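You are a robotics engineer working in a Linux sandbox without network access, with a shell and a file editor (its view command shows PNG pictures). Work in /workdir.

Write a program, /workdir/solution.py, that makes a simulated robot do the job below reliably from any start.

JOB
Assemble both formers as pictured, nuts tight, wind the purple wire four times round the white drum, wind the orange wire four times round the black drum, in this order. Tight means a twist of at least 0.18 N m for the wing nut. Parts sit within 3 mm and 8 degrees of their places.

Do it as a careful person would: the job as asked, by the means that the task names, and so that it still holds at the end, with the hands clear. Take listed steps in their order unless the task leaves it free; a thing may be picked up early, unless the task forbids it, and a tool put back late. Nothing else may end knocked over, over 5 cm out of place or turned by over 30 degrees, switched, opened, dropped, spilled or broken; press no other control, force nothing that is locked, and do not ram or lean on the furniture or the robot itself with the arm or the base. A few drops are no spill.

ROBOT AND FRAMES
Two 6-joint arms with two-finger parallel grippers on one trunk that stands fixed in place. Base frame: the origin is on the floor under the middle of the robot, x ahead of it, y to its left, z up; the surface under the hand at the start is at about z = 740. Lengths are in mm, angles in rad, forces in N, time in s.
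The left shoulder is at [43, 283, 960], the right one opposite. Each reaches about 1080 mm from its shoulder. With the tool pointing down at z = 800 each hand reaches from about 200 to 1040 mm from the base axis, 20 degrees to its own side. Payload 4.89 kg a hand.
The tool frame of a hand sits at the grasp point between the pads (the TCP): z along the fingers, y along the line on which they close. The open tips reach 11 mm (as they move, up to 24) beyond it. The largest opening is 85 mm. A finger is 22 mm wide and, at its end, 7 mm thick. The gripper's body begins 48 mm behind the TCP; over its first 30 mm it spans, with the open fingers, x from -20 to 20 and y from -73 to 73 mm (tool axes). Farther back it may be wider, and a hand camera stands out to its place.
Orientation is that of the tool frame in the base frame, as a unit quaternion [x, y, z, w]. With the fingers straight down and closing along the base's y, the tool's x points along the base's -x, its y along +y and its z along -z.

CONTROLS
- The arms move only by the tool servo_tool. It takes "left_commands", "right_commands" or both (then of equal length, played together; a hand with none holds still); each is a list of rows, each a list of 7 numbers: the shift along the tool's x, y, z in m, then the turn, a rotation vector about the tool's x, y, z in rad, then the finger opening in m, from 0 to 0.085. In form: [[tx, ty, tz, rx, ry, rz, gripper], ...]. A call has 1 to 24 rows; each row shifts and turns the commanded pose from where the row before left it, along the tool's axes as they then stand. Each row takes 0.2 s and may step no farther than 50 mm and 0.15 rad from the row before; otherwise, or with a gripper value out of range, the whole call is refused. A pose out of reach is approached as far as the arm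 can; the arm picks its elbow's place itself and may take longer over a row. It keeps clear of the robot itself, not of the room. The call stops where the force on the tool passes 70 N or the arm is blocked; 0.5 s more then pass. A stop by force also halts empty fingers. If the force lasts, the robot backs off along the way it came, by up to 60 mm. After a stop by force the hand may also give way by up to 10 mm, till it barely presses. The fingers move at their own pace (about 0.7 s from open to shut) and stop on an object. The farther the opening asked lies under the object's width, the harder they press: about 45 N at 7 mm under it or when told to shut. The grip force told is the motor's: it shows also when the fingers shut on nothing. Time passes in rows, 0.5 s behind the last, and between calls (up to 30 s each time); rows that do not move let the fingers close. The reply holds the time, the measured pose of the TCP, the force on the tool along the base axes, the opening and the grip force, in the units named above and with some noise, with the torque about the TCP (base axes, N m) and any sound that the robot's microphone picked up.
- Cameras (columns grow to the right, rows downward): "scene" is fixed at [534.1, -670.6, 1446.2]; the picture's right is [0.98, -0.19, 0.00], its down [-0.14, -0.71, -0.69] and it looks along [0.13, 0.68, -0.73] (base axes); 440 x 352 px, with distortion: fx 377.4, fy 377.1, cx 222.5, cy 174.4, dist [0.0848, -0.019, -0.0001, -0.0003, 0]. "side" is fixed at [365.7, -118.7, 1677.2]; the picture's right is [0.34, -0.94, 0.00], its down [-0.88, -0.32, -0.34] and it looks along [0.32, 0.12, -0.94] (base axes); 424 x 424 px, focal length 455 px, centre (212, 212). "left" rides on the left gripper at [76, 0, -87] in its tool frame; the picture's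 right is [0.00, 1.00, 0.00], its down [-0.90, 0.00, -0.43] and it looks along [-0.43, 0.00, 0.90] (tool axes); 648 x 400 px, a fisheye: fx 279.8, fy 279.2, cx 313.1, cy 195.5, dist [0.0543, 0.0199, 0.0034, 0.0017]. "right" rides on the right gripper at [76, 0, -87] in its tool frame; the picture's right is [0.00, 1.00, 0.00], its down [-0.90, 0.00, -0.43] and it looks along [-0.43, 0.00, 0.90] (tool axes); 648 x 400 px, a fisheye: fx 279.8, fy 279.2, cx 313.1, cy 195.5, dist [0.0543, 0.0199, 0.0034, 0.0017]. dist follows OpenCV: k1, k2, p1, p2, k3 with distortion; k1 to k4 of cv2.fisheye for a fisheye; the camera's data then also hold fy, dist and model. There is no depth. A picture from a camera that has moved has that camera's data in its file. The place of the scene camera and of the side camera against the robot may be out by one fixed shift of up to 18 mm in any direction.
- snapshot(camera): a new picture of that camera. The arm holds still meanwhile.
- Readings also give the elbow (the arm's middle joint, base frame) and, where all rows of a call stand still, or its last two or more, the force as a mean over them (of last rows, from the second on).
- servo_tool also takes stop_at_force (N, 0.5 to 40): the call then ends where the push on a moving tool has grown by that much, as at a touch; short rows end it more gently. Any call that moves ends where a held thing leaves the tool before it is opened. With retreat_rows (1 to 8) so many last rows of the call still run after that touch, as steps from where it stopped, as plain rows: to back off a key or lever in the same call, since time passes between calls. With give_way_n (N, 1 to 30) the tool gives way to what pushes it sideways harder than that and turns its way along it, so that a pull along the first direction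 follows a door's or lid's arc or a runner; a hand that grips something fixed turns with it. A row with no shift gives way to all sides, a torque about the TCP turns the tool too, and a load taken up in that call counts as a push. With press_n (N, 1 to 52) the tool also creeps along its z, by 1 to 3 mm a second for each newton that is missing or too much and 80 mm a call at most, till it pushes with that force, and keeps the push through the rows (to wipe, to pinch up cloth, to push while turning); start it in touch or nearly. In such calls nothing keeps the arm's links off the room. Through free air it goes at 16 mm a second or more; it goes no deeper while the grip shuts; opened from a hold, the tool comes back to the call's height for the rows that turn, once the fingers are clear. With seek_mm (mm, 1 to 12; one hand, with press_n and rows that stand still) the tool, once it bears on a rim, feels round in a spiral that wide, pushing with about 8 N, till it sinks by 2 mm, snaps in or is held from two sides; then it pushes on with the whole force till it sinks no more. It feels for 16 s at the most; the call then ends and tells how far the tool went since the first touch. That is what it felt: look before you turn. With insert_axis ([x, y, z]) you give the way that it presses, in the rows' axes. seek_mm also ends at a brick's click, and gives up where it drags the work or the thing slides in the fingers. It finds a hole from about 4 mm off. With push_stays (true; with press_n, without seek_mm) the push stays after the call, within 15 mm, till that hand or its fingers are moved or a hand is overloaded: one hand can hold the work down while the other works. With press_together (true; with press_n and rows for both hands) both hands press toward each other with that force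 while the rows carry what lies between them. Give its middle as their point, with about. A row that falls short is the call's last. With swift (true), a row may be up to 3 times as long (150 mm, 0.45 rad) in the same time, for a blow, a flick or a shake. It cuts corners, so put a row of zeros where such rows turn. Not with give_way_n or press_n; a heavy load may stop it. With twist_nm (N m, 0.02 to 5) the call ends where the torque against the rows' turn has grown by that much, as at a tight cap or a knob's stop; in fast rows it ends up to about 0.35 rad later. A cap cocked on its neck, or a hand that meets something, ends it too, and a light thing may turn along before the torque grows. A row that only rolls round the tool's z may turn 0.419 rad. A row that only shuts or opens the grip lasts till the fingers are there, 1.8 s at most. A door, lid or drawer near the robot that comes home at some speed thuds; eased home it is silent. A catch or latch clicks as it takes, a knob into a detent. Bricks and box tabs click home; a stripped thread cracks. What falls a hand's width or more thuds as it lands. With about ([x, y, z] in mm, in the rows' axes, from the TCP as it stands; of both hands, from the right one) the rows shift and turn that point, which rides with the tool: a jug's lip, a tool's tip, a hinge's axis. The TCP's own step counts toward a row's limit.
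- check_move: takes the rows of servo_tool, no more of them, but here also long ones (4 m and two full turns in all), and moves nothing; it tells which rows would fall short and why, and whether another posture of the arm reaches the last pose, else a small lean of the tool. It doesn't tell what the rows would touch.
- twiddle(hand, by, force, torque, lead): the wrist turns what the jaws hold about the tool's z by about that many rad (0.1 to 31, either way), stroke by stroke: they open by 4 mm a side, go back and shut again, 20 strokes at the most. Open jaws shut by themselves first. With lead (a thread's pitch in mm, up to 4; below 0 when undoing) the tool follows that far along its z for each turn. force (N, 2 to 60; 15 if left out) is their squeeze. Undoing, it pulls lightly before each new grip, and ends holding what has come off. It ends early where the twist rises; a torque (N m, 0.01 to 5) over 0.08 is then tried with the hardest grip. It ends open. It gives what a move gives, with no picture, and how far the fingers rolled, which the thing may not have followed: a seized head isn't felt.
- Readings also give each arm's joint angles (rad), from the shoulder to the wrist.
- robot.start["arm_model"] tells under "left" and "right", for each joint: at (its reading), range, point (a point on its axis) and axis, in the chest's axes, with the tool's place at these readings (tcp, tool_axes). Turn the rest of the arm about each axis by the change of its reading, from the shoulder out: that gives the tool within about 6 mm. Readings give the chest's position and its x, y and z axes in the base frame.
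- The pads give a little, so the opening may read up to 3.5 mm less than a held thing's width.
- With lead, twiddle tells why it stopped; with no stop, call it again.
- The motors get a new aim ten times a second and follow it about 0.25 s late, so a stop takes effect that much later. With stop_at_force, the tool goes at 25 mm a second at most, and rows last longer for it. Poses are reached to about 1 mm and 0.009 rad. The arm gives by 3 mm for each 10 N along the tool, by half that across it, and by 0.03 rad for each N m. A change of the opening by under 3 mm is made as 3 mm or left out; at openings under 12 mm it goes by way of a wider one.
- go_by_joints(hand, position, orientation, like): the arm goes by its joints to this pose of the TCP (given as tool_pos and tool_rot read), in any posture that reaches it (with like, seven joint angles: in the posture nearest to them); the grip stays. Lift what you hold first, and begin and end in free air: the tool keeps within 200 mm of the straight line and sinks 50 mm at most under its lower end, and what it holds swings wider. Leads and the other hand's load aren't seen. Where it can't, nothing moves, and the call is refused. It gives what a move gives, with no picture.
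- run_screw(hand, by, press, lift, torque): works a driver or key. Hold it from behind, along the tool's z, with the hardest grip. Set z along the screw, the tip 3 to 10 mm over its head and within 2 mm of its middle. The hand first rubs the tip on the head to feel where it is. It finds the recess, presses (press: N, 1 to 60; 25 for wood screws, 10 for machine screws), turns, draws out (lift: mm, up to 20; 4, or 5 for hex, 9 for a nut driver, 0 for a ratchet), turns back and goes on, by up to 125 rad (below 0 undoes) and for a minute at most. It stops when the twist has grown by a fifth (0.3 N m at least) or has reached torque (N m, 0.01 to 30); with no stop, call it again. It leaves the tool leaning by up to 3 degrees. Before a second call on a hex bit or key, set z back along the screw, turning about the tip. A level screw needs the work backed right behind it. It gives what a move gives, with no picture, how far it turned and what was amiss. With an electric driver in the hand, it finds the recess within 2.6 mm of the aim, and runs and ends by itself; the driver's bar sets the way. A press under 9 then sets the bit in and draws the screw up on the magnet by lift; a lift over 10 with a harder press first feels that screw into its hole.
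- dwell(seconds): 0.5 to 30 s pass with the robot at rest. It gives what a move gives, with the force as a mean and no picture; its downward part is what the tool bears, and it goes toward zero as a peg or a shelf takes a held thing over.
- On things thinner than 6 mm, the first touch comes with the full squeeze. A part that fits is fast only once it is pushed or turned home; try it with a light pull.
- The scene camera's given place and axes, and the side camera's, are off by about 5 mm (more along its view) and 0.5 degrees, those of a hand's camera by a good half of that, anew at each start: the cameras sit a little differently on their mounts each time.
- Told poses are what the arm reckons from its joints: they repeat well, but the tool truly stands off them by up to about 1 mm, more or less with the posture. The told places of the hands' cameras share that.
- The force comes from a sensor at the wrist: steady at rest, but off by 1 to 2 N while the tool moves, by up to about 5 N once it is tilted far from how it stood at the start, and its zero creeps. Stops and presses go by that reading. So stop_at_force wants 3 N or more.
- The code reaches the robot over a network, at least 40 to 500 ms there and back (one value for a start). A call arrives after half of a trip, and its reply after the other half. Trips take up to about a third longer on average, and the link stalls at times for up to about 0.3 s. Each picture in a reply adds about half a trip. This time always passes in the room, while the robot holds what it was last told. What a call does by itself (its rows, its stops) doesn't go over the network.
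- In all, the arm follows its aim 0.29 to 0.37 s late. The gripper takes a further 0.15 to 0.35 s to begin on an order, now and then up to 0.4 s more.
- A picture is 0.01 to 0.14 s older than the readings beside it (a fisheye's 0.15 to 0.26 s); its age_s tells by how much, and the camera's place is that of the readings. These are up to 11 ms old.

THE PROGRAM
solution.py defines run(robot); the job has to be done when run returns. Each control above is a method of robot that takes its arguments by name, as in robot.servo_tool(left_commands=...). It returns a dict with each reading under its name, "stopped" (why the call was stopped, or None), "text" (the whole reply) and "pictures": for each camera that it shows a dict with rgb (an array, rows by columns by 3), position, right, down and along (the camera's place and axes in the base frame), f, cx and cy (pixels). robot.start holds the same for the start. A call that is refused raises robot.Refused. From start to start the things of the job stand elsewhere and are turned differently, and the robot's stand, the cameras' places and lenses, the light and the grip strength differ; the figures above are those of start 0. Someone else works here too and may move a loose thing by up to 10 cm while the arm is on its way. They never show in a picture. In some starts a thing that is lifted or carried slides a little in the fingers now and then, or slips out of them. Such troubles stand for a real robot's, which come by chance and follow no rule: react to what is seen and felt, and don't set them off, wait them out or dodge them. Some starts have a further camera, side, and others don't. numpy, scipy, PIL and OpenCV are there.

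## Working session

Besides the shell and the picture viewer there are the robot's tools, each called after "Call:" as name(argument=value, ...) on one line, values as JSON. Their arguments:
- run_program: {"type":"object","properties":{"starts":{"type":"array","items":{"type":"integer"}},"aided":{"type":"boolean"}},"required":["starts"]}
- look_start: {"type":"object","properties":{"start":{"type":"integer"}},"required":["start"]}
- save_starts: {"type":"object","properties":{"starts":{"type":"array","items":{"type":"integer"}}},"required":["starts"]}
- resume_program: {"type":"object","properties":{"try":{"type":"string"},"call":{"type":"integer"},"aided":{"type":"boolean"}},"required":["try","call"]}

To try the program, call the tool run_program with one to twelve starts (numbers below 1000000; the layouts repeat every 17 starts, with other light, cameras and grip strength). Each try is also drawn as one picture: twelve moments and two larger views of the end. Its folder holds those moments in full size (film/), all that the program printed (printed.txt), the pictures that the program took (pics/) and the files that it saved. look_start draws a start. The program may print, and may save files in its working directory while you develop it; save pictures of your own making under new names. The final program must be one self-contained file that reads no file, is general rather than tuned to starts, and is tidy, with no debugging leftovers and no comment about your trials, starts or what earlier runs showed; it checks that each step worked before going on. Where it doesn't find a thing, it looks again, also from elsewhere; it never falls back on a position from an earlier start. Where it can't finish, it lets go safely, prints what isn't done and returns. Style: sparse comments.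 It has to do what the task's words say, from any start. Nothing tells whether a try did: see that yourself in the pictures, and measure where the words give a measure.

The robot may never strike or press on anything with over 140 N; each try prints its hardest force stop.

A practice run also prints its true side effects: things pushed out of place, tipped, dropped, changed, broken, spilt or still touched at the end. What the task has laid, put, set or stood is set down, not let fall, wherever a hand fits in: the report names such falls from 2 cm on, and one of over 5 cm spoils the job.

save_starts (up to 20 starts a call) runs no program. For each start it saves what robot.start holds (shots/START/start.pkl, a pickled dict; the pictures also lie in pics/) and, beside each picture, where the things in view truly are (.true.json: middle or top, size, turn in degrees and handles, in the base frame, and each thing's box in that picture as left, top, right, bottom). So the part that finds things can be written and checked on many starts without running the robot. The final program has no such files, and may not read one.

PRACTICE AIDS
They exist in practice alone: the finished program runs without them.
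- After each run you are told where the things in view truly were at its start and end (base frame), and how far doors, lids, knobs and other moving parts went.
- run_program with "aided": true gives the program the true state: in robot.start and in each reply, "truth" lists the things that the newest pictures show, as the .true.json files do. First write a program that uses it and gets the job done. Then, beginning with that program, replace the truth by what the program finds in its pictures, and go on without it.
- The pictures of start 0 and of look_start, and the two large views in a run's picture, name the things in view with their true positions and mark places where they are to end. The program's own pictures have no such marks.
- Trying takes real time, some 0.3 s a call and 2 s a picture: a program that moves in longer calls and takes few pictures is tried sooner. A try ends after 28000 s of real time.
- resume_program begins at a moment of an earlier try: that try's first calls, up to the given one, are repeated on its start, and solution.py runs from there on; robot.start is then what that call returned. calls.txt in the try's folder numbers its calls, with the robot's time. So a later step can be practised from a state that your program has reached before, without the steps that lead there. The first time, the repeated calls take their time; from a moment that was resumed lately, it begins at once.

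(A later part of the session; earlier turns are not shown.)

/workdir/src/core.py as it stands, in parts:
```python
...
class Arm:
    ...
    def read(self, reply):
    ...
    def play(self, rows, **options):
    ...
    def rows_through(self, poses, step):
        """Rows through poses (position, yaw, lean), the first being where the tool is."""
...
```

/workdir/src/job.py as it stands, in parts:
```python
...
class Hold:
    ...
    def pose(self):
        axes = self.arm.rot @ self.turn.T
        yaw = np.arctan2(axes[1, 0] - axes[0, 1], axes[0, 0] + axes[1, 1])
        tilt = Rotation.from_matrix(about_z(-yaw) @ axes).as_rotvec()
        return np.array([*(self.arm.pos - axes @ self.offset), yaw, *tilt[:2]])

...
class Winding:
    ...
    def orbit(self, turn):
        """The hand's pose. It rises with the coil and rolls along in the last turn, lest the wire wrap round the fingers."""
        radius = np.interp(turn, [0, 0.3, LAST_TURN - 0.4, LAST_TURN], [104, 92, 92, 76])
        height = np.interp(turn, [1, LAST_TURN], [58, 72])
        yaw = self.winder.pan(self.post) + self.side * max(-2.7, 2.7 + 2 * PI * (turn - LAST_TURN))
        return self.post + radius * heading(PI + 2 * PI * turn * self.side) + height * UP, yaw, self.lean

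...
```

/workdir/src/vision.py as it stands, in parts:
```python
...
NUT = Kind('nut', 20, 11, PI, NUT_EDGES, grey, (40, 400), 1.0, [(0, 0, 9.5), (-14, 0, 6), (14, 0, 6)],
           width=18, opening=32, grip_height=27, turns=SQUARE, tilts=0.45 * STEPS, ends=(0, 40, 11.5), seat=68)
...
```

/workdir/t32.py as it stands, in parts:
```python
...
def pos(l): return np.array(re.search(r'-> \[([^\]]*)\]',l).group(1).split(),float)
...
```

```bash
cd /workdir && sed -n 1,420p src/job.py
```

```text
def hand_points(opening):
    """Points on the fingers, the gripper's body and its camera, in the tool frame."""
    g, tip = opening / 2, tip_reach(opening)
    depths = np.concatenate([np.arange(0, 48, 6.0), np.arange(48, 220, 10.0)])
    half_x = np.interp(depths, [0, 30, 38, 90, 130], [11, 11, 20, 22, 40])
    half_y = np.interp(depths, [0, 19, 36, 44, 60, 85, 130], [g + 7.5, g + 14, g + 18, g + 32, g + 38, 74, 45])
    points = [(x, s * y, tip - d) for d, hx, hy in zip(depths, half_x, half_y) for x in (-hx, 0, hx) for s in (-1, 1)
              for y in ((g, hy) if d < 65 else (0, hy / 2, hy))]
    points += [(x, y, z) for x, z in ((40, -70), (70, -68), (98, -80), (98, -115)) for y in (-25, 0, 25)]
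    return np.array(points, float)


@dataclass(eq=False)
class Part:
    kind: Kind
    pose: np.ndarray

    def outline(self):
        rims = [circle(x, y, radius, z, 0, 8.0) for x, y, radius in self.kind.discs for z in (0, self.kind.height)]
        return placed(np.vstack(rims), self.pose)[:, :3]


@dataclass(eq=False)
class Former:
    """end is +1 or -1: the end of the plate at which its post stands."""
    name: str
    end: float
    drum: Kind
    wire: str
    colour: tuple
    mounted: list


@dataclass(eq=False)
class Grasp:
    arm: Arm
    hover: np.ndarray
    pos: np.ndarray
    yaw: float
    lean: np.ndarray
    opening: float
    width: float
    by_ends: bool
    direct: bool


class Hold:
    """How a part sits in a hand."""

    def __init__(self, arm, kind, pose):
        self.arm, self.kind = arm, kind
        self.offset, self.turn = (arm.pos - pose[:3]) @ axes_of(pose), axes_of(pose).T @ arm.rot

    def pose(self):
        axes = self.arm.rot @ self.turn.T
        yaw = np.arctan2(axes[1, 0] - axes[0, 1], axes[0, 0] + axes[1, 1])
        tilt = Rotation.from_matrix(about_z(-yaw) @ axes).as_rotvec()
        return np.array([*(self.arm.pos - axes @ self.offset), yaw, *tilt[:2]])

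    def tool(self, foot, yaw):
        """The tool's position, yaw and lean with the part upright at that place."""
        pos = foot + about_z(yaw) @ self.offset
        return (pos, *self.arm.split(pos, about_z(yaw) @ self.turn))


class Bench:
    """What is known of the things on the table, and the ways to learn it."""

    def __init__(self, robot):
        self.arms = [Arm(robot, 'left'), Arm(robot, 'right')]
        self.formers = [Former('large', 1, WHITE, 'purple', PURPLE, []), Former('small', -1, BLACK, 'orange', ORANGE, [])]
        self.plates, self.parts, self.misses = {}, [], []
        self.table, self.leaflet = 740.0, 2000.0

    @property
    def floor(self):
        return self.table + TRAVEL

    @property
    def plate(self):
        return self.plates[self.arms[0]]

    def post(self, former, plate=None):
        plate = self.plate if plate is None else plate
        return plate[:3] + former.end * POST_OFFSET * heading(plate[3] + PI / 2)

    def hands(self, former):
        """The arm on the former's side, and the other."""
        return self.arms[::1 if self.post(former)[1] > self.plate[1] else -1]

    def ground(self, points):
        x, y = np.moveaxis(np.abs((points - self.plate[:3]) @ about_z(self.plate[3]))[..., :2], -1, 0)
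        level = np.where((x < PLATE_HALF[0]) & (y < PLATE_HALF[1]), PLATE_TOP, 0.0)
        return self.table + np.where(np.hypot(x, y - POST_OFFSET) < FLANGE_RADIUS, FLANGE_TOP, level)

    def clearance(self, points, but=None, plate=True):
        """The least distance from points to the things on the table."""
        discs = []
        for former in self.formers:
            heights = [(FLANGE_RADIUS, FLANGE_TOP), (9, STUD_TOP)]
            heights += [(43 if kind is STAR else 27, kind.seat + kind.height) for kind in former.mounted]
            discs += [(*self.post(former)[:2], radius, self.table + top) for radius, top in heights]
        for part in self.parts:
            if part is not but:
                discs += [(*(part.pose[:3] + about_z(part.pose[3]) @ (x, y, 0))[:2], radius, part.pose[2] + part.kind.height)
                          for x, y, radius in part.kind.discs]
        discs = np.array(discs)
        beside = np.linalg.norm(points[:, None, :2] - discs[:, :2], axis=2) - discs[:, 2]
        least = np.maximum(beside, points[:, 2:] - discs[:, 3]).min()
        if plate:
            local = (points - self.plate[:3]) @ about_z(self.plate[3])
            least = min(least, (np.abs(local) - [*PLATE_HALF, PLATE_TOP]).max(1).min())
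        return min(least, (self.leaflet + 0.5 * (points[:, 2] - self.table) - points[:, 0]).min())

    def room(self, pos, yaw, lean, opening, **options):
        return self.clearance(pos + hand_points(opening) @ attitude(yaw, lean).T, **options)

    def park(self, arm):
        home = np.array([430.0, 430.0 * arm.side, self.table + 280])
        if np.linalg.norm(arm.pos - home) > 10:
            arm.travel(home, 0.0, (0, 0), self.floor)

    def bring(self, arm, pos, yaw, lean, opening=None):
        """Takes a hand to a pose over the things, with the other out of its way."""
        self.park(self.arms[arm is self.arms[0]])
        arm.travel(pos, yaw, lean, self.floor, opening)

    def looks(self, arm, aims):
        """Pictures for those aims (target, distance, yaw, lean) that the arm can take."""
        views = []
        for target, *rest in aims:
            pose = arm.viewpoint(at(target, self.table), *rest)
            if pose is not None:
                self.bring(arm, *pose, 85.0)
                views.append(arm.look())
        return views

    def wide_aims(self, arm):
        middle = self.plates[arm][:2]
        return [(middle + (x, y * arm.side), 360, 0.0) for x, y in ((130, 140), (-80, 110))]

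    def calibrate(self, arm):
        """Finds the plate, and from several views of it how the hand's camera sits on its mount."""
        views, plate = [], None
        for x, y in ((680, 80), (800, 250), (560, 200), (800, -50)):
            views += self.looks(arm, [((x, y * arm.side), 430, 0.0)])
            plate = find_plate(views, self.table)
            if plate is not None:
                break
        else:
            raise Trouble('the plate was not found')
        self.plates[arm] = plate
        near = plate[:2] + (0, 75 * arm.side)
        pan = arm.pan(near)
        aims = [(near, distance, pan + turn, tilt * heading(pan + turn)[:2])
                for turn, tilt, distance in ((0, 0, 240), (-1.9, -0.3, 270), (-0.6, 0.4, 240), (1.0, -0.3, 270), (2.4, 0.2, 240))]
        views += self.looks(arm, self.wide_aims(arm) + aims)
        plate, share, error = fit(views, red, plate_outline, plate, np.array([20, 20, 3, 0.1, 0, 0]), (9, 5, 3, 1.5, 1), np.zeros(6))
        if share < 0.5:
            raise Trouble('the plate was not seen well enough')
        colours, seen = views[0].sample(plan(plate, (150, 330), 5.0, plate[2]))
        self.plates[arm], arm.camera_error, arm.table_colour = plate, error, np.median(colours[seen], 0)
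        for view in views:
            view.correct(error)
            view.balance(arm.table_colour)
        return views

    def survey(self):
        views = [view for arm in self.arms for view in self.calibrate(arm)]
        self.table = np.mean([plate[2] for plate in self.plates.values()])
        self.leaflet = find_leaflet(views, self.plate)
        self.parts = self.scan(views, self.plate[:2] + (30, 0), (260, 480), 0.45)

    def search(self):
        """Takes stock of the loose parts anew, from more places."""
        views = []
        for arm in sorted(self.arms, key=lambda arm: arm.pos[2]):
            middle = self.plates[arm][:2]
            views += self.looks(arm, self.wide_aims(arm) + [(middle + (x, 300 * arm.side), 360, 0.0) for x in (-80, 130)]
                                + [(middle, 300, arm.pan(middle))])
        near, far = self.plate[0] - 260, min(self.leaflet, self.plate[0] + 290)
        self.parts = self.scan(views, ((near + far) / 2, self.plate[1]), ((far - near) / 2, 560), 0.42, fallen=True)

    def scan(self, views, centre, half, least, fallen=False):
        """The loose parts that the views show; with fallen, also those that lie tilted, toppled or on a star."""
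        parts = []
        for sort in STANDING:
            missing = sum(sort in (former.drum, STAR, NUT) and sort not in former.mounted for former in self.formers)
            found = []
            for kind in STANDING + LYING * fallen:
                if kind.sort is sort and len(self.apart([item for item in found if item[0] > 0.3], parts)) < missing:
                    grids = [plan(centre, half, kind.cell, self.table)]
                    grids[0][..., 2] = self.ground(grids[0])
                    if fallen and sort is NUT:
                        grids += [plan(self.post(former), (65, 65), kind.cell, self.table + NUT.seat)
                                  for former in self.formers if former.mounted[-1:] == [STAR]]
                    for merit, pose in (item for grid in grids for item in find_parts(views, kind, grid, least, tilted=fallen)):
                        misses = sum(np.linalg.norm(pose[:2] - place) < 12 for place in self.misses * fallen)
                        found.append((merit * 0.7**misses, Part(kind, pose)))
            parts += self.apart(found, parts)[:missing]
        return parts

    def apart(self, found, others):
        """Of parts with their merits, the best first, those that share their place with no post and no other part."""
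        parts = []
        for _, part in sorted(found, key=lambda item: -item[0]):
            places = [self.post(former) for former in self.formers] + [other.pose[:3] for other in others + parts]
            if min(np.linalg.norm((part.pose[:3] - place)[:2]) for place in places) > 15:
                parts.append(part)
        return parts

    def look_closely(self, arm, part):
        """Updates the part and its neighbours from one picture; False if the part is not in it."""
        view = arm.look()
        fresh, stale = self.scan([view], part.pose, (135, 135), 0.62), list(self.parts)
        if part.kind.upright or part.pose[2] > self.ground(part.pose[:3]) + 1.5 or part.pose[4:].any():
            pose, share = refine([view], part.kind, part.pose, (4, 2.5, 1.5))
            if share > 0.4:
                part.pose = pose
                return True
        pairs = [(np.linalg.norm((new.pose - old.pose)[:2]), new, old) for new in fresh for old in stale if new.kind is old.kind]
        for distance, new, old in sorted(pairs, key=lambda pair: pair[0]):
            if distance < 130 and new in fresh and old in stale:
                old.pose = new.pose
                fresh.remove(new)
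                stale.remove(old)
        self.parts += fresh
        return part not in stale


class Assembly:
    """Puts the parts on the posts."""

    def __init__(self, bench):
        self.bench, self.hold, self.load, self.tried = bench, None, None, []

    def grasps(self, part, former, arms):
        """The ways to take a part, with their costs. A direct grasp also serves to mount it."""
        bench, kind = self.bench, part.kind
        foot, axes = part.pose[:3], axes_of(part.pose)
        askew = np.hypot(*part.pose[4:]) > 0.04
        for arm, k, tilt, heel in product(arms, kind.turns, kind.tilts, kind.heels):
            by_ends = kind.ends is not None and k % 12 == 6
            x, width, rise = kind.ends if by_ends else (kind.grip_at[0], kind.width, kind.grip_height - tip_reach(kind.width))
            rise = max(rise, 1.0 + 2 * askew + 11 * np.sin(abs(tilt)))
            rot = axes @ about_z(k * PI / 12) @ attitude(0.0, (tilt, heel))
            pos = foot + axes @ (x, 0 if by_ends else kind.grip_at[1], rise) - tip_reach(width) * rot[:, 2]
            yaw, lean = arm.split(pos, rot)
            hover = arm.near(at(pos, bench.floor), yaw, lean)
            if by_ends and heel or not (arm.reaches(hover, yaw, lean) and arm.reaches(pos + 25 * UP, yaw, lean)):
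                continue
            post = bench.post(former)
            direct = (tilt == 0 and k % 6 == 0 and not (by_ends or askew or kind.upright)
                      and arm.reaches(at(post, bench.floor + 15), arm.pan(post)))
            cost = 0.3 * abs(yaw - arm.pan(foot)) + (1.5 * (arm is not bench.hands(former)[0]) if direct else 3)
            if kind.upright:
                cost += 6 * by_ends + 2 * (k % 6 > 0) + 10 * abs(heel) + 4 * abs(tilt - 0.38 * (kind.upright is not NUT))
            else:
                cost += 10 * abs(tilt)
            cost += sum(3 for old in self.tried if np.linalg.norm(old.pos - pos) < 6 and abs(old.yaw - yaw) < 0.2)
            for opening, extra in ((width + kind.opening - kind.width, 0.0), (width + 7, 0.7)):
                room = min(bench.room(p, yaw, lean, opening, but=part, plate=foot[2] < bench.table + 7)
                           for p in (pos, (pos + 25 * UP + hover) / 2))
                if room > 0.8:
                    yield cost + extra - min(room, 5), Grasp(arm, hover, pos, yaw, lean, opening, width, by_ends, direct)

    def best_grasp(self, part, former, arms):
        options = list(self.grasps(part, former, arms))
        if not options:
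            self.bench.parts.remove(part)
            raise Trouble('no hand can take the %s' % part.kind.name)
        return min(options, key=lambda option: option[0])[1]

    def choose(self, kind, former):
        bench = self.bench
        if not any(part.kind.sort is kind for part in bench.parts):
            bench.search()
        parts = [part for part in bench.parts if part.kind.sort is kind]
        if not parts:
            raise Trouble('no %s was found' % kind.name)
        side = bench.hands(former)[0].side
        parts.sort(key=lambda part: -side * part.pose[1] - 500 * (part.pose[2] > bench.table + 4))
        return next((part for part in parts if any(self.grasps(part, former, bench.arms))), parts[0])

    def take(self, part, former):
        bench = self.bench
        bench.misses.append(part.pose[:2])
        for _ in range(4):
            grasp, before = self.best_grasp(part, former, bench.arms), part.pose
            arm = grasp.arm
            bench.bring(arm, grasp.hover, grasp.yaw, grasp.lean, 85.0)
            if not bench.look_closely(arm, part):
                bench.parts.remove(part)
                raise Trouble('the %s is not where it was' % part.kind.name)
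            if np.linalg.norm((part.pose - before)[:2]) < 8:
                break
        grasp = self.best_grasp(part, former, [arm])
        self.tried.append(grasp)
        arm.move(grasp.hover, grasp.yaw, grasp.lean, grasp.opening, within=1.5)
        way = [(pos, grasp.yaw, grasp.lean) for pos in (grasp.pos + 25 * UP, grasp.pos)]
        if not arm.follow(way, 6.0, stop_at_force=5):
            raise Trouble('the fingers met something on their way to the %s' % part.kind.name)
        if np.linalg.norm(arm.pos - grasp.pos) > 1.2:
            arm.move(grasp.pos, grasp.yaw, grasp.lean, within=1.0)
        arm.grip(grasp.width - SQUEEZE)
        if abs(arm.gap - grasp.width) > 3.5:
            arm.grip(grasp.opening)
            raise Trouble('the %s was not gripped well' % part.kind.name)
        bench.parts.remove(part)
        self.tried, bench.misses = [], []
        self.hold, self.load = Hold(arm, part.kind, part.pose), (part.outline() - arm.pos) @ arm.rot
        if part.kind.upright and not grasp.by_ends:
            # Set down on its rim, well over half way up, it falls upright.
            pose = np.array([*part.pose[:3], grasp.yaw + PI, 0, 1.0 + 0.5 * grasp.lean @ heading(grasp.yaw)[:2]])
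            pose[:3] += (16 if part.kind.upright is NUT else 22.5) * heading(grasp.yaw) - part.kind.height / 2 * axes_of(pose)[:, 0]
            self.hold = Hold(arm, part.kind.upright, pose)
        return grasp

    def carry(self, pos, yaw, lean):
        """Carries the held part to a pose, no higher than the things on the table require."""
        bench, arm = self.bench, self.hold.arm
        body = np.vstack([hand_points(arm.gap), self.load])
        loose = bench.table + 10 + max([20] + [part.kind.height for part in bench.parts])
        steps = int(max(np.linalg.norm(pos - arm.pos) / 30, abs(yaw - arm.yaw) / 0.27)) + 2
        way = list(zip(*(np.linspace(a, b, steps) for a, b in zip((arm.pos, arm.yaw, arm.lean), (pos, yaw, lean)))))
        heights = []
        for point, *bearing in way:
            points = at(point, 0) + body @ attitude(*bearing).T
            levels = np.arange(loose - points[:, 2].min(), bench.floor, 6.0)
            heights.append(next((z for z in levels if bench.clearance(points + z * UP) > 12), bench.floor))
        heights = ndimage.maximum_filter1d(heights, 3).clip([arm.pos[2]] + [0] * (steps - 2) + [pos[2]])
        way = [(arm.near(at(point, z), *bearing), *bearing) for (point, *bearing), z in zip(way, heights)]
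        if not arm.follow(way, 32.0):
            raise Trouble('the %s hand was stopped: %s' % (arm.name, arm.stopped))
        arm.move(pos, yaw, lean)

    def look_in_hand(self):
        """Measures how the part sits in the fingers, and gives the picture."""
        arm, kind = self.hold.arm, self.hold.kind
        view, expected = arm.look(), self.hold.pose()
        found = find_parts([view], kind, plan(expected, (60, 60), kind.cell, expected[2]), 0.0, check_tone=False)
        starts = [expected] + [np.array([*pose[:3], expected[3] + wrap(pose[3] - expected[3], kind.period), *expected[4:]])
                               for _, pose in sorted(found, key=lambda item: -item[0])[:1]]
        fits = [refine([view], kind, pose, (3, 2, 1, 0.7), (4, 4, 4, 0.1, 0.15, 0.15)) for pose in starts]
        pose, share = max(fits, key=lambda item: item[1])
        if abs(pose[2] - expected[2]) < 1.5 and np.hypot(*(pose - expected)[4:]) < 0.04:
            pose[[2, 4, 5]] = expected[[2, 4, 5]]
            pose = refine([view], kind, pose, (1.5, 0.7))[0]
        if share > 0.4:
            self.hold = Hold(arm, kind, pose)
        return view

    def best_stand(self, feet, yaws, opening, prefer=0.0):
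        """Of the places and yaws given, the handiest for the held part: its foot and its yaw."""
        bench, hold, options = self.bench, self.hold, []
        arm = hold.arm
        for rank, foot in enumerate(feet):
            for part_yaw in yaws:
                pos, yaw, lean = hold.tool(foot, part_yaw)
                if arm.reaches(pos, yaw, lean) and arm.reaches(at(pos, bench.floor), yaw, lean):
                    room = bench.room(pos, yaw, lean, opening, plate=False)
                    options.append((-min(room, 6) + abs(yaw - arm.pan(pos) - prefer) + 0.2 * rank, foot, part_yaw))
        if not options:
            raise Trouble('the %s hand cannot bring the %s there' % (arm.name, hold.kind.name))
        return min(options, key=lambda option: option[0])[1:]

    def let_go(self, opening):
        arm, self.hold = self.hold.arm, None
        arm.grip(opening)
        arm.rise(self.bench.floor)

    def set_down(self, taker):
        """Stands the held part on the free middle of the plate, within the taker's reach."""
        bench, arm, kind = self.bench, self.hold.arm, self.hold.kind
        plate, opening = bench.plates[arm], min(arm.gap + 14, 85.0)
        spots = [(0, 0), (-14, 8), (-20, 16), (-30, 16), (-100, 0), (-100, 60), (-100, -60), (-140, 0), (110, 0), (110, 90)]
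        feet = [plate[:3] + (x, y * taker.side, 0) for x, y in spots]
        feet = [at(foot, bench.ground(foot)) for foot in feet]
        size = max(np.hypot(x, y) + radius for x, y, radius in kind.discs)
        rim = circle(0, 0, size, 2, 0, 8.0)[:, :3]
        feet = [foot for foot in feet if taker.reaches(at(foot, bench.floor + 10), taker.pan(foot))
                and bench.clearance(foot + rim, plate=foot[2] < bench.table + 4) > 2]
        foot, yaw = self.best_stand(feet, plate[3] + np.arange(12) * PI / 6, opening)
        pos, *bearing = self.hold.tool(foot, yaw)
        self.carry(pos + 22 * UP, *bearing)
        if arm.lower(pos[2] + 8, step=4.0):
            arm.lower(pos[2] - 12, force=3.0, step=2.0)
        bench.parts.append(Part(kind, np.array([*foot, yaw, 0, 0])))
        self.let_go(opening)

    def over_post(self, former, yaw):
        """Centres the held part just over the stud, and gives the post's place as this hand sees it."""
        bench, arm = self.bench, self.hold.arm
        plate = bench.plates[arm]
        above = (STUD_TOP + 8) * UP
        self.carry(*self.hold.tool(bench.post(former, plate) + above, yaw))
        view = self.look_in_hand()
        seen, share, _ = fit([view], red, plate_outline, plate, np.array([2, 2, 0, 0.002, 0, 0]), (2.5, 1.5, 1))
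        post = bench.post(former, seen if share > 0.4 and np.linalg.norm(seen - plate) < 3 else plate)
        arm.move(*self.hold.tool(post + above, yaw), within=0.9)
        return post

    def slide_on(self, z):
        """Lowers the held part until its foot is at z, feeling for the hole where it bears on the post."""
        arm = self.hold.arm
        goal = z + arm.pos[2] - self.hold.pose()[2]
        for _ in range(3):
            arm.lower(goal - 4, step=4.0)
            if arm.pos[2] < goal + 2.5:
                return True
            bearing = arm.pos[2]
            arm.play(arm.still(3), press_n=10, seek_mm=3, insert_axis=list(-UP @ arm.rot))
            if arm.pos[2] > bearing - 4:
                break
        return arm.pos[2] < goal + 6.5

    def put_on(self, former):
        bench, kind = self.bench, self.hold.kind
```

```bash
cd /workdir && sed -n 420,780p src/job.py; cat mk.py; cat src/dev.py
```

```text
        bench, kind = self.bench, self.hold.kind
        plate = bench.plates[self.hold.arm]
        yaws = plate[3] + (np.arange(24) * PI / 12 if kind is NUT else np.arange(4) * PI / 2)
        yaw = self.best_stand([bench.post(former) + kind.seat * UP], yaws, kind.opening, PI / 2 * (kind is NUT))[1]
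        for nudge in (0.0, 0.03, -0.03):
            post = self.over_post(former, yaw + nudge)
            if self.slide_on(post[2] + (NUT_START if kind is NUT else kind.seat)):
                break
        else:
            raise Trouble('the %s would not go on the post' % kind.name)
        if kind is NUT:
            self.screw(self.hold.arm, post, NUT_START)
        else:
            self.let_go(kind.opening)

    def start_thread(self, arm):
        """Half a turn under a light push. Gives the stud's axis, and whether a light pull shows the thread has caught."""
        before, down = arm.pos, -UP @ arm.rot
        rows = [[*(down * (PITCH / 2 + 1.2) / 24000), *(down * PI / 24), arm.opening / 1000]] * 24
        arm.play(rows, about=[(self.hold.pose()[:3] - arm.pos) @ arm.rot[:, 0], 0, 0])
        axis, height = (before + arm.pos) / 2, arm.pos[2]
        caught = not arm.lower(height + 5, force=6.0, step=2.5)
        if not caught:
            arm.lower(height - 3, force=4.0, step=2.5)
        return axis, caught

    def regrip(self, arm, axis, foot, yaw):
        arm.opening = 50.0
        arm.play(arm.still(1) + arm.roll(arm.yaw - yaw, 0.4))
        arm.move(at(axis, foot + 28.5), yaw, (0, 0), within=1.2)
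        zero = arm.twist
        arm.grip(NUT.width - SQUEEZE)
        if abs(arm.gap - NUT.width) > 3.5:
            arm.grip(50.0)
            raise Trouble('the nut was not found on the stud')
        self.hold = Hold(arm, NUT, np.array([*at(axis, foot), yaw, 0, 0]))
        return zero

    def stroke(self, arm, zero, pace):
        """Half a turn of the nut, in small steps once it bears; True if it is tight."""
        end, torque = arm.yaw - PI, 0.0
        while arm.yaw > end + 0.05 or (torque > 0.12 and arm.yaw > end - 1.0):
            if torque > 0.12 or not arm.play(arm.roll(arm.yaw - end, pace), twist_nm=0.14):
                arm.play(arm.roll(0.09, pace) + arm.still(3))
            torque = arm.twist - zero
            if torque > TIGHT:
                return True
        return False

    def screw(self, arm, post, height):
        """Turns the held nut, which stands at that height on the stud, until it is tight, and lets it go."""
        start = arm.yaw
        try:
            for _ in range(4):
                axis, caught = self.start_thread(arm) if height > NUT.seat + 3 else (arm.pos, True)
                if caught:
                    break
                self.regrip(arm, axis, post[2] + height, start)
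            else:
                raise Trouble('the nut did not catch on the thread')
            for half_turns in range(1, 18):
                free = max(height - NUT.seat - half_turns * PITCH / 2, 0.0)
                zero = self.regrip(arm, axis, post[2] + NUT.seat + free, start)
                if self.stroke(arm, zero, 0.4 if free > 1.5 else 0.14):
                    return
            raise Trouble('the nut did not get tight')
        finally:
            self.let_go(50.0)

    def resume_screwing(self, arm, former, pose):
        post = self.bench.post(former, self.bench.plates[arm])
        yaw = arm.pan(post) + PI / 2 + wrap(pose[3] - arm.pan(post) - PI / 2, PI)
        arm.move(arm.pos, yaw, (0, 0), 50.0)
        self.regrip(arm, pose[:2], pose[2], yaw)
        self.screw(arm, post, pose[2] - post[2])

    def on_post(self, arm, kind, former):
        """The pose in which a picture from above shows the part on the post, or None."""
        bench = self.bench
        post, yaw = bench.post(former, bench.plates[arm]), bench.plates[arm][3]
        for turn in (0.0, 1.2 * np.sign(arm.pan(post) - arm.yaw)):
            bench.bring(arm, at(post, bench.floor), arm.yaw + turn, (0, 0), min(kind.opening + 18, 85.0))
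            view, fits = arm.look(), []
            for height in (kind.seat, NUT_START if kind is NUT else SHOULDER):
                pose = np.array([*post + height * UP, yaw, 0, 0])
                if kind is NUT:
                    pose[3] = wing_yaw([view], pose)
                slack = 0.1 * (height > kind.seat and kind is not NUT)
                seen, share = refine([view], kind, pose, (2.5 + 20 * slack, 1.5, 1), (1 + 20 * slack, 1 + 20 * slack, 3, 0.1, slack, slack))
                fits.append((share * (np.abs(seen - pose)[:3].max() < 4.5), seen))
            share, seen = max(fits, key=lambda item: item[0])
            if share > 0.42:
                return seen
        return None

    def fetch(self, kind, former):
        """Takes a part in a grasp that serves to mount it, by way of the plate if need be."""
        for _ in range(5):
            if self.take(self.choose(kind, former), former).direct:
                return
            self.set_down(self.bench.hands(former)[0])
        raise Trouble('the %s could not be taken the right way' % kind.name)

    def mount(self, kind, former):
        bench, arm, seen = self.bench, None, None
        for _ in range(14):
            try:
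                if seen is None:
                    self.fetch(kind, former)
                    self.put_on(former)
                else:
                    self.resume_screwing(arm, former, seen)
                finished = True
            except Trouble as trouble:
                print('Trying again:', trouble)
                finished = False
                self.recover(former)
            arm = next((arm for arm in bench.arms if np.linalg.norm((arm.pos - bench.post(former))[:2]) < 30), None)
            seen = arm and self.on_post(arm, kind, former)
            if seen is not None and seen[2] < bench.table + kind.seat + 4.5 and (finished or kind is not NUT):
                former.mounted.append(kind)
                return
            if seen is not None and kind is not NUT:
                bench.parts.append(Part(kind, seen))
                seen = None
        raise Trouble('the %s could not be put on the %s former' % (kind.name, former.name))

    def recover(self, former):
        """Leaves both hands empty and above the things."""
        for arm in self.bench.arms:
            arm.rest()
            arm.rise(self.bench.floor)
        if self.holding():
            try:
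                self.set_down(self.bench.hands(former)[0])
            except Trouble as trouble:
                print('Trying again:', trouble)
        if self.holding():
            self.hold.arm.lower(self.bench.table)
            self.let_go(min(self.hold.arm.gap + 14, 85.0))
            self.bench.parts.clear()
        if self.hold is not None or len(self.tried) > 1:
            self.bench.parts.clear()
        self.hold = None

    def holding(self):
        return self.hold is not None and self.hold.arm.gap > self.hold.arm.opening + 2.5


class Winding:
    """Winds one wire. The far hand lifts it by its finger tips and offers the end to the near hand, which carries it round."""

    def __init__(self, bench, former):
        self.bench, self.former = bench, former
        self.winder, self.helper = bench.hands(former)
        self.side = self.winder.side
        self.post = bench.post(former, bench.plates[self.winder])
        self.meeting, self.offer_yaw = self.post + (-153, -60 * self.side, 100), -rad(68) * self.side
        self.turn, self.snags, self.lean = 0.0, 0, np.zeros(2)

    def pinch_pose(self, arm, line, back):
        way = line[back // 2 + 6] - line[back // 2 - 6]
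        pan = arm.pan(line[back // 2])
        return at(line[back // 2], self.bench.table + 28), pan + wrap(np.arctan2(way[1], way[0]) - pan)

    def line_near(self, view, centre, half):
        """The wire from that end, of those free to be taken, which is nearest to the centre."""
        lines = wire_ends(view, self.former.colour, plan(centre, half, 1.0, self.bench.table + 1))
        lines = [line for line in lines if self.bench.clearance(line[:1]) > 5
                 and self.bench.room(*self.pinch_pose(self.winder, line, STUB), (0, 0), 14.0) > 3]
        return min(lines, key=lambda line: np.linalg.norm((line[0] - centre)[:2]), default=None)

    def find_end(self):
        for x, y, distance in ((-60, 80, 380), (-130, 0, 300), (0, 200, 400)):
            for view in self.bench.looks(self.winder, [(self.post[:2] + (x, y * self.side), distance, 0.0)]):
                line = self.line_near(view, self.post + (-130, 0, 0), (260, 400))
                if line is not None:
                    return line
        raise Trouble('no end of the %s wire was found' % self.former.wire)

    def pinch(self, arm, line, back):
        """Takes the wire off the table, that far back from its end."""
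        bench = self.bench
        for _ in range(3):
            pos, yaw = self.pinch_pose(arm, line, back)
            bench.bring(arm, arm.near(at(pos, bench.table + 120), yaw, (0, 0)), yaw, (0, 0), 85.0)
            before, line = line, self.line_near(arm.look(), line[0], (170, 170))
            if line is None or len(line) < back // 2 + 7:
                raise Trouble('the end of the %s wire is not where it was' % self.former.wire)
            if np.linalg.norm(line[0] - before[0]) < 10:
                break
        else:
            raise Trouble('the end of the %s wire was not seen twice in one place' % self.former.wire)
        pos, yaw = self.pinch_pose(arm, line, back)
        if bench.room(pos, yaw, (0, 0), 14.0) < 3:
            raise Trouble('there is no room to take the %s wire' % self.former.wire)
        arm.move(arm.near(at(pos, bench.table + 120), yaw, (0, 0)), yaw, (0, 0), 14.0)
        if not arm.follow([(pos + 14 * UP, yaw, (0, 0))], 6.0, stop_at_force=6):
            raise Trouble('the fingers met something on their way to the %s wire' % self.former.wire)
        arm.move(pos + 14 * UP, yaw, (0, 0), within=1.0)
        if not arm.lower(pos[2] + 2) or arm.lower(pos[2] - 9, force=3.0, step=1.0):
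            raise Trouble('the table was not felt where the wire lies')
        arm.follow([(arm.pos - 1.5 * UP, arm.yaw, arm.lean)])
        arm.grip(0.0)

    def draw_closer(self, line):
        """The near hand drags the end to where the far hand reaches it."""
        arm = self.winder
        self.pinch(arm, line, 2 * STUB)
        shift = -50 * heading(arm.yaw)
        arm.follow([(arm.pos + 2 * UP, arm.yaw, arm.lean), (arm.pos + 2 * UP + shift, arm.yaw, arm.lean)], 10.0)
        arm.grip(20.0)

    def end_in_reach(self):
        for _ in range(4):
            line = self.find_end()
            if self.helper.reaches(*self.pinch_pose(self.helper, line, STUB)):
                return line
            if len(line) > STUB + 7:
                self.draw_closer(line)
        raise Trouble('the end of the %s wire is out of reach' % self.former.wire)

    def offer(self, line):
        arm, yaw = self.helper, self.offer_yaw
        self.pinch(arm, line, STUB)
        goal = self.meeting + 23 * UP
        halfway = (arm.pos + goal) / 2, (2 * arm.yaw + yaw) / 3, (0, 0)
        if not arm.follow([halfway, (goal, yaw, (0, 0))], 20.0):
            raise Trouble('the %s hand was stopped: %s' % (arm.name, arm.stopped))
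        arm.move(goal, yaw, (0, 0), within=1.5)
        if not shows_wire(arm.look(), self.former.colour, self.meeting - 24 * heading(yaw), 10):
            raise Trouble('the end of the %s wire does not stick out of the fingers' % self.former.wire)

    def take_over(self):
        """The near hand takes the offered end deep between its pads. A tug on the far hand shows that it has it."""
        winder, helper, yaw = self.winder, self.helper, self.offer_yaw
        way, lean = heading(yaw), rad(62) * heading(yaw)[:2]
        winder.move(self.meeting - 210 * way + 80 * UP, yaw, 0.8 * lean, 30.0, within=10.0)
        winder.move(self.meeting - 100 * way + 10 * UP, yaw, lean)
        for height in (4, -8, 16, -20):
            winder.move(self.meeting - 42 * way + height * UP, yaw, lean, within=1.5)
            winder.grip(0.0)
            helper.rest()
            slack = helper.force
            winder.move(winder.pos - 4 * way)
            helper.rest()
            if (slack - helper.force) @ way > 1.5:
                helper.grip(25.0)
                helper.move(helper.pos + 80 * UP)
                return self.bench.park(helper)
            winder.grip(30.0)
        winder.move(self.meeting - 210 * way + 80 * UP, yaw, 0.8 * lean, within=10.0)
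        helper.lower(self.bench.table + 30)
        raise Trouble('the end of the %s wire was not caught' % self.former.wire)

    def orbit(self, turn):
        """The hand's pose. It rises with the coil and rolls along in the last turn, lest the wire wrap round the fingers."""
        radius = np.interp(turn, [0, 0.3, LAST_TURN - 0.4, LAST_TURN], [104, 92, 92, 76])
        height = np.interp(turn, [1, LAST_TURN], [58, 72])
        yaw = self.winder.pan(self.post) + self.side * max(-2.7, 2.7 + 2 * PI * (turn - LAST_TURN))
        return self.post + radius * heading(PI + 2 * PI * turn * self.side) + height * UP, yaw, self.lean

    def advance(self, by, rows):
        """Carries the end on by a part of a turn, or back; False if the wire pulls too hard."""
        arm = self.winder
        if not arm.play(arm.rows_through([self.orbit(turn) for turn in self.turn + np.linspace(0, by, rows + 1)], 42.0)):
            raise Trouble('the %s hand was stopped: %s' % (arm.name, arm.stopped))
        self.turn += by
        return np.linalg.norm(arm.force) < 18

    def wind_to(self, goal):
        """The turns on the drum slide as the wire is drawn in. Where they bind, easing off frees them."""
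        while self.turn < goal - 1e-6:
            by, rows = (0.5, 16) if self.turn < 1.5 else (1 / 16, 8 if self.snags else 4)
            if not self.advance(min(by, goal - self.turn), rows):
                self.snags += 1
                if self.snags > 12:
                    raise Trouble('the %s wire does not slide round the drum' % self.former.wire)
                self.advance(-(1 + self.snags % 3) / 16, 6)

    def check_lead(self):
        arm = self.winder
        view = arm.look()
        if np.linalg.norm(arm.force) < 4 and not shows_wire(view, self.former.colour, arm.pos + 27 * arm.rot[:, 2], 35):
            raise Trouble('the %s wire is not in the fingers' % self.former.wire)

    def carry_round(self):
        arm, outward = self.winder, self.winder.outward(self.post)
        leans = [tilt * outward for tilt in np.arange(0, 0.4, 0.04)]
        far = self.post + at(96 * outward, 72)
        self.lean = next((lean for lean in leans if arm.reaches(far, arm.pan(far), lean)), leans[-1])
        self.turn = 0.06
        start = self.orbit(self.turn)
        arm.follow([(self.post + (-123, -50 * self.side, 110), arm.yaw, self.lean), start], 30.0)
        arm.move(*start)
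        for goal in (1.08, 2.08, 3.08):
            self.wind_to(goal)
            self.check_lead()
        self.wind_to(LAST_TURN)

    def let_go(self):
        """Opens the near hand low down, and lifts it only as the wire comes off the fingers."""
        arm = self.winder
        low = at(arm.pos, self.bench.table + 52)
        for opening in (14.0, 40.0, 60.0, 80.0):
            arm.move(low)
            arm.grip(opening)
            arm.grip(14.0)
            if arm.lower(self.bench.floor + 30, force=4.0):
                return
        raise Trouble('the %s wire hangs on the fingers' % self.former.wire)

    def check_coil(self):
        """Checks that the wire still lies round the drum with the hand clear."""
        pan, radius = self.winder.pan(self.post), self.former.drum.width / 2 + 2
        for yaw in (pan, pan - 0.9, pan + 0.9):
            for view in self.bench.looks(self.winder, [(self.post[:2], 260, yaw, 0.5 * heading(yaw)[:2])]):
                if shows_wire(view, self.former.colour, self.post - radius * heading(yaw) + 32 * UP, 16):
                    return
        raise Trouble('the %s wire is not seen on its drum' % self.former.wire)

    def take_up(self):
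        for _ in range(5):
            try:
                self.offer(self.end_in_reach())
                return self.take_over()
            except Trouble as trouble:
                print('Trying again:', trouble)
                for arm in self.bench.arms:
                    arm.rest()
                    arm.grip(max(arm.opening, 24.0))
                    arm.rise(self.bench.floor)
        raise Trouble('the %s wire could not be taken up' % self.former.wire)

    def run(self):
        self.take_up()
        try:
            self.carry_round()
        finally:
            self.let_go()
        self.check_coil()


def run(robot):
    bench = Bench(robot)
    assembly = Assembly(bench)
    steps = [('finding the parts', bench.survey)]
    for kinds in ((WHITE, BLACK), (STAR, STAR), (NUT, NUT)):
        steps += [('the %s of the %s former' % (kind.name, former.name), partial(assembly.mount, kind, former))
                  for kind, former in zip(kinds, bench.formers)]
    steps += [('winding the %s wire' % former.wire, lambda former=former: Winding(bench, former).run()) for former in bench.formers]
    for index, (name, step) in enumerate(steps):
        try:
            step()
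        except (Trouble, robot.Refused) as trouble:
            print('Stopped:', trouble)
            print('Not done:', '; '.join(name for name, _ in steps[index:]))
            break
    for arm in bench.arms:
        bench.park(arm)
"""mk.py [final | nowind | RUN DONE]"""
import sys,pickle,numpy as np,subprocess
a=sys.argv[1:]
s=''.join(open('src/%s.py'%n).read() for n in ('core','vision','job'))
if a[:1]!=['final']:
    s+=open('src/dev.py').read()
    if a[:1]==['nowind']: s+='\nWinding.run = lambda self: None\n'
    elif a:
        S=pickle.load(open('runs/%s/shots.pkl'%a[0],'rb')); known={}
        for arm in ('left','right'):
            d=[d for d in S if d['arm']==arm][-1]; p,q=d['post']
            known[arm]=[[*map(float,(p+q)/2),float(np.arctan2(*(p-q)[1::-1])-np.pi/2),0,0],d['error'].tolist(),d['table_colour'].tolist()]
        s+='\n_resume(%r, %s)\n'%(known,a[1])
        if a[2:]: s+=open(a[2]).read()
open('solution.py','w').write(s); compile(s,'s','exec')


# ---- development only ----
import pickle, time, traceback
_run, _shots, _now = run, [], [0.0]
_log = open('log.txt', 'w')
np.set_printoptions(precision=2, suppress=True, linewidth=200)


def _short(v):
    if isinstance(v, (Kind, Former, Arm)):
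        return v.name
    if isinstance(v, Part):
        return '%s%s' % (v.kind.name, v.pose[:4])
    if isinstance(v, Grasp):
        return 'G(%s %s yaw %.2f lean %s open %.0f direct %s)' % (v.arm.name, v.pos, v.yaw, v.lean, v.opening, v.direct)
    if isinstance(v, np.ndarray):
        return str(v) if v.size < 8 else 'arr%s%s' % (v.shape, v[0])
    if isinstance(v, (list, tuple)):
        return '[' + ', '.join(_short(x) for x in v[:8]) + ']'
    if isinstance(v, float):
        return '%.2f' % v
    if isinstance(v, View):
        return 'view'
    return str(v)[:60]


_stack = []


def _trace(owner, *names):
    for name in names:
        f = owner[name] if isinstance(owner, dict) else getattr(owner, name, None)
        if f is None:
            continue

        def g(*a, _f=f, _n=name, **k):
            pad = '  ' * len(_stack)
            print('%6.1f %s> %s(%s)' % (_now[0], pad, _n, ', '.join(_short(x) for x in a[0 if isinstance(owner, dict) else 1:])), file=_log, flush=True)
            _stack.append(_n)
            try:
                r = _f(*a, **k)
            except Exception as e:
                print('%6.1f %s! %s: %r' % (_now[0], pad, _n, e), file=_log, flush=True)
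                raise
            finally:
                _stack.pop()
            if r is not None:
                print('%6.1f %s< %s = %s' % (_now[0], pad, _n, _short(r)), file=_log, flush=True)
            return r
        if isinstance(owner, dict):
            owner[name] = g
        else:
            setattr(owner, name, g)


for _c in (Bench, Assembly, Winding):
    _trace(_c, *[n for n, f in vars(_c).items() if callable(f) and not n.startswith('__')
                 and n not in ('post', 'hands', 'ground', 'clearance', 'room', 'park', 'bring', 'grasps', 'wide_aims', 'orbit', 'turn', 'pinch_pose', 'looks', 'advance', 'holding', 'apart')])
_look, _refine = Arm.look, refine


def _looked(arm):
    view = _look(arm)
    view.tag, view.arm, view.time, view.truth = '/'.join(_stack), arm.name, _now[0], _truth[0]
    d = {k: v for k, v in vars(view).items() if k not in ('tone', 'clear')}
    d.update(rgb=view.rgb.astype(np.uint8), table_colour=arm.table_colour, error=arm.camera_error, post=[b.post(f, b.plates[arm]) for b in _benches if arm in b.plates for f in b.formers])
    _shots.append(d)
    print('%6.1f        picture %d' % (_now[0], len(_shots) - 1), file=_log, flush=True)
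    return view


def refine(views, kind, pose, *a, **k):
    r = _refine(views, kind, pose, *a, **k)
    if _stack and _stack[-1] in ('look_in_hand', 'on_post'):
        print('              fit', kind.name, 'from', pose, 'by', r[0] - pose, 'share %.2f' % r[1], file=_log, flush=True)
    return r


Arm.look = _looked
_truth, _benches, _init = [None], [], Bench.__init__


def _made(self, robot):
    _benches.append(self)
    _init(self, robot)


Bench.__init__ = _made


class _Spy:
    def __init__(self, robot):
        self._r, self.start, self.Refused, self._n = robot, robot.start, robot.Refused, 0

    def __getattr__(self, name):
        def call(**k):
            r = getattr(self._r, name)(**k)
            self._n += 1
            _truth[0] = r.get('truth', _truth[0])
            if 'time_s' in r and name != 'snapshot':
                _now[0] = r['time_s']
                hands = [h for h in ('left', 'right') if h + '_commands' in k or k.get('hand') == h] or [_last[0]]
                _last[0] = hands[0]
                for h in hands:
                    opts = {a: b for a, b in k.items() if not a.endswith('commands') and a not in ('insert_axis', 'seconds')}
                    print('%6.1f          #%d %s %s%s %s -> %s gap %.1f F %s tz %.2f %s %s' % (
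                        _now[0], self._n, h[0], name[:5], len(k.get(h + '_commands', ())) or '', opts or '', np.array(r[h + '_tool_pos']), r[h + '_finger_gap'],
                        np.array(r[h + '_force']), r[h + '_ft_torque'][2], (r.get('stopped') or '')[:70], ' '.join(l for l in r['text'].split('\n') if 'reach' in l or 'heard' in l or 'sound' in l)[:260]), file=_log, flush=True)
            return r
        return call


_last = ['left']
_coil = Winding.check_coil


def _coil_seen(self):
    _coil(self)
    _stack.append('top')
    self.bench.looks(self.winder, [(self.post[:2], 260, self.winder.pan(self.post), (0, 0))])
    _stack.pop()


Winding.check_coil = _coil_seen


def _resume(known, done):
    def survey(self):
        for arm in self.arms:
            self.plates[arm], arm.camera_error, arm.table_colour = map(np.array, known[arm.name])
            arm.opening = min(arm.gap, 85.0) if arm.gap > 1 else 0.0
        self.table = np.mean([plate[2] for plate in self.plates.values()])
        self.leaflet = self.plate[0] + 225
    mount, count, wind = Assembly.mount, [0], Winding.run

    def skip(self, kind, former):
        count[0] += 1
        if count[0] > done:
            return mount(self, kind, former)
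        former.mounted.append(kind)

    def skip_wind(self):
        count[0] += 1
        if count[0] > done:
            wind(self)
    Bench.survey, Assembly.mount, Winding.run = survey, skip, skip_wind


def run(robot):
    try:
        _run(_Spy(robot))
    except Exception:
        traceback.print_exc()
    print('ended at %.0f s' % _now[0])
    pickle.dump(_shots, open('shots.pkl', 'wb'))
    _log.close()
```

```bash
cd /workdir && python - <<'E'
s=open('src/job.py').read()
def rep(a,b):
    global s
    assert s.count(a)==1,(s.count(a),a)
    s=s.replace(a,b)
rep("""        arm = self.winder
        if not arm.play(arm.rows_through([self.orbit(turn) for turn in self.turn + np.linspace(0, by, rows + 1)], 42.0)):
""","""        arm = self.winder
        poses = [self.orbit(turn) for turn in self.turn + np.linspace(0, by, rows + 1)]
        poses[0][0][2] = arm.pos[2]
        if not arm.play(arm.rows_through(poses, 42.0)):
""")
rep("""        if abs(pose[2] - expected[2]) < 1.5 and np.hypot(*(pose - expected)[4:]) < 0.04:
""","""        if abs(pose[2] - expected[2]) < 4 and np.hypot(*(pose - expected)[4:]) < (0.09 if kind is NUT else 0.05):
""")
rep("""            if arm.pos[2] < goal + 2.5:
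""","""            if arm.pos[2] < goal + 2.0:
""")
open('src/job.py','w').write(s)
E
grep -n "start_thread\|slide_on\|about" runs/040_start3[579]/log.txt | head -40; cat t32.py | head -50
```

```text
runs/040_start35/log.txt:197: 246.2     > slide_on(753.12)
runs/040_start35/log.txt:201: 265.5     < slide_on = True
runs/040_start35/log.txt:285: 331.8     > slide_on(754.51)
runs/040_start35/log.txt:289: 348.5     < slide_on = True
runs/040_start35/log.txt:338: 379.4     > slide_on(798.12)
runs/040_start35/log.txt:340: 382.1     < slide_on = True
runs/040_start35/log.txt:390: 416.1     > slide_on(799.51)
runs/040_start35/log.txt:394: 422.2     < slide_on = True
runs/040_start35/log.txt:476: 480.6     > slide_on(814.12)
runs/040_start35/log.txt:478: 482.4     < slide_on = True
runs/040_start35/log.txt:480: 482.4       > start_thread(left)
runs/040_start35/log.txt:481: 488.0          #228 l servo24 {'about': [np.float64(-0.9885759474627892), 0, 0]} -> [702.9  35.3 842. ] gap 18.0 F [-0.7  0.7  5.1] tz 0.06  
runs/040_start35/log.txt:483: 489.5       < start_thread = [[702.7  34.7 842.2], True]
runs/040_start35/log.txt:637: 654.7     > slide_on(815.51)
runs/040_start35/log.txt:641: 672.6     < slide_on = True
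runs/040_start35/log.txt:643: 672.6       > start_thread(right)
runs/040_start35/log.txt:644: 678.3          #305 r servo24 {'about': [np.float64(-1.3886479574940254), 0, 0]} -> [ 702.6 -184.7  838.5] gap 16.7 F [ 5.  -7.4  1.6] tz 0.04  
runs/040_start35/log.txt:646: 679.6       < start_thread = [[ 702.2  -184.55  839.4 ], True]
runs/040_start37/log.txt:97: 100.9     > slide_on(752.61)
runs/040_start37/log.txt:99: 106.0     < slide_on = True
runs/040_start37/log.txt:150: 139.6     > slide_on(753.46)
runs/040_start37/log.txt:152: 144.7     < slide_on = True
runs/040_start37/log.txt:199: 170.4     > slide_on(798.46)
runs/040_start37/log.txt:203: 180.3     < slide_on = True
runs/040_start37/log.txt:253: 210.0     > slide_on(797.61)
runs/040_start37/log.txt:255: 212.6     < slide_on = True
runs/040_start37/log.txt:306: 241.6     > slide_on(814.46)
runs/040_start37/log.txt:308: 243.1     < slide_on = True
runs/040_start37/log.txt:310: 243.1       > start_thread(left)
runs/040_start37/log.txt:311: 248.6          #138 l servo24 {'about': [np.float64(-2.005144282375207), 0, 0]} -> [704.3  88.6 848.9] gap 18.0 F [-0.1 -0.1  6.5] tz 0.01  
runs/040_start37/log.txt:314: 250.9       < start_thread = [[703.7   87.1  847.15], False]
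runs/040_start37/log.txt:320: 260.4       > start_thread(left)
runs/040_start37/log.txt:321: 266.1          #144 l servo24 {'about': [np.float64(-0.14227022084728969), 0, 0]} -> [709.   87.  846.6] gap 14.3 F [12.9 -1.3  8.6] tz 0.04  
runs/040_start37/log.txt:324: 268.6       < start_thread = [[704.05  87.6  845.05], False]
runs/040_start37/log.txt:487: 415.4     > slide_on(814.46)
runs/040_start37/log.txt:491: 431.4     < slide_on = True
runs/040_start37/log.txt:493: 431.4       > start_thread(left)
runs/040_start37/log.txt:494: 436.9          #229 l servo24 {'about': [np.float64(-1.1559266837603592), 0, 0]} -> [703.3  84.9 840.2] gap 18.0 F [-2.4 -4.1  4.1] tz 0.02  
runs/040_start37/log.txt:496: 438.1       < start_thread = [[703.25  84.75 840.5 ], True]
runs/040_start37/log.txt:685: 640.5     > slide_on(814.46)
import re,glob,sys,numpy as np
def pos(l): return np.array(re.search(r'-> \[([^\]]*)\]',l).group(1).split(),float)
def F(l): return np.array(re.search(r'F \[([^\]]*)\]',l).group(1).split(),float)
for f in sorted(glob.glob('runs/%s_*/log.txt'%(sys.argv[1] if sys.argv[1:] else '0[34][04-7]'))):
    L=open(f).read().split('\n')
    for i,l in enumerate(L):
        if '> screw(' not in l: continue
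        t=max((j for j in range(i) if '< take' in L[j]),default=None)
        if t is None or not any('slide_on' in x for x in L[i-2:i]): continue
        zt=pos(L[t-1])[2]; g=float(re.search(r'G\(\w+ \[([^\]]*)\]',L[t]).group(1).split()[2])-27
        post=np.array(re.search(r'\[([^\]]*)\]',l).group(1).split(),float)
        s=max(j for j in range(i) if '#' in L[j]); p=pos(L[s]); seek=sum('seek' in x for x in L[t:i])
        fit=[x for x in L[t:i] if 'fit nut' in x][-1]; by=re.search(r'by (\[[^\]]*\]) share (\S+)',fit)
        a=L[i+2]; ab=float(re.search(r'float64\(([^)]*)\)',a).group(1)); q=pos(a)
        n=[x.strip()[-6:-1] for x in L[i:i+45] if '< start_thread' in x]
        print(f[5:-8],'foot %.1f'%(p[2]-(zt-g)-post[2]),'seek',seek,'F',F(L[s])[:2],'about %.1f'%ab,'moved',(q-p).round(1),'F',F(a),n,re.sub(' +',' ',by.group(1)),by.group(2))
```

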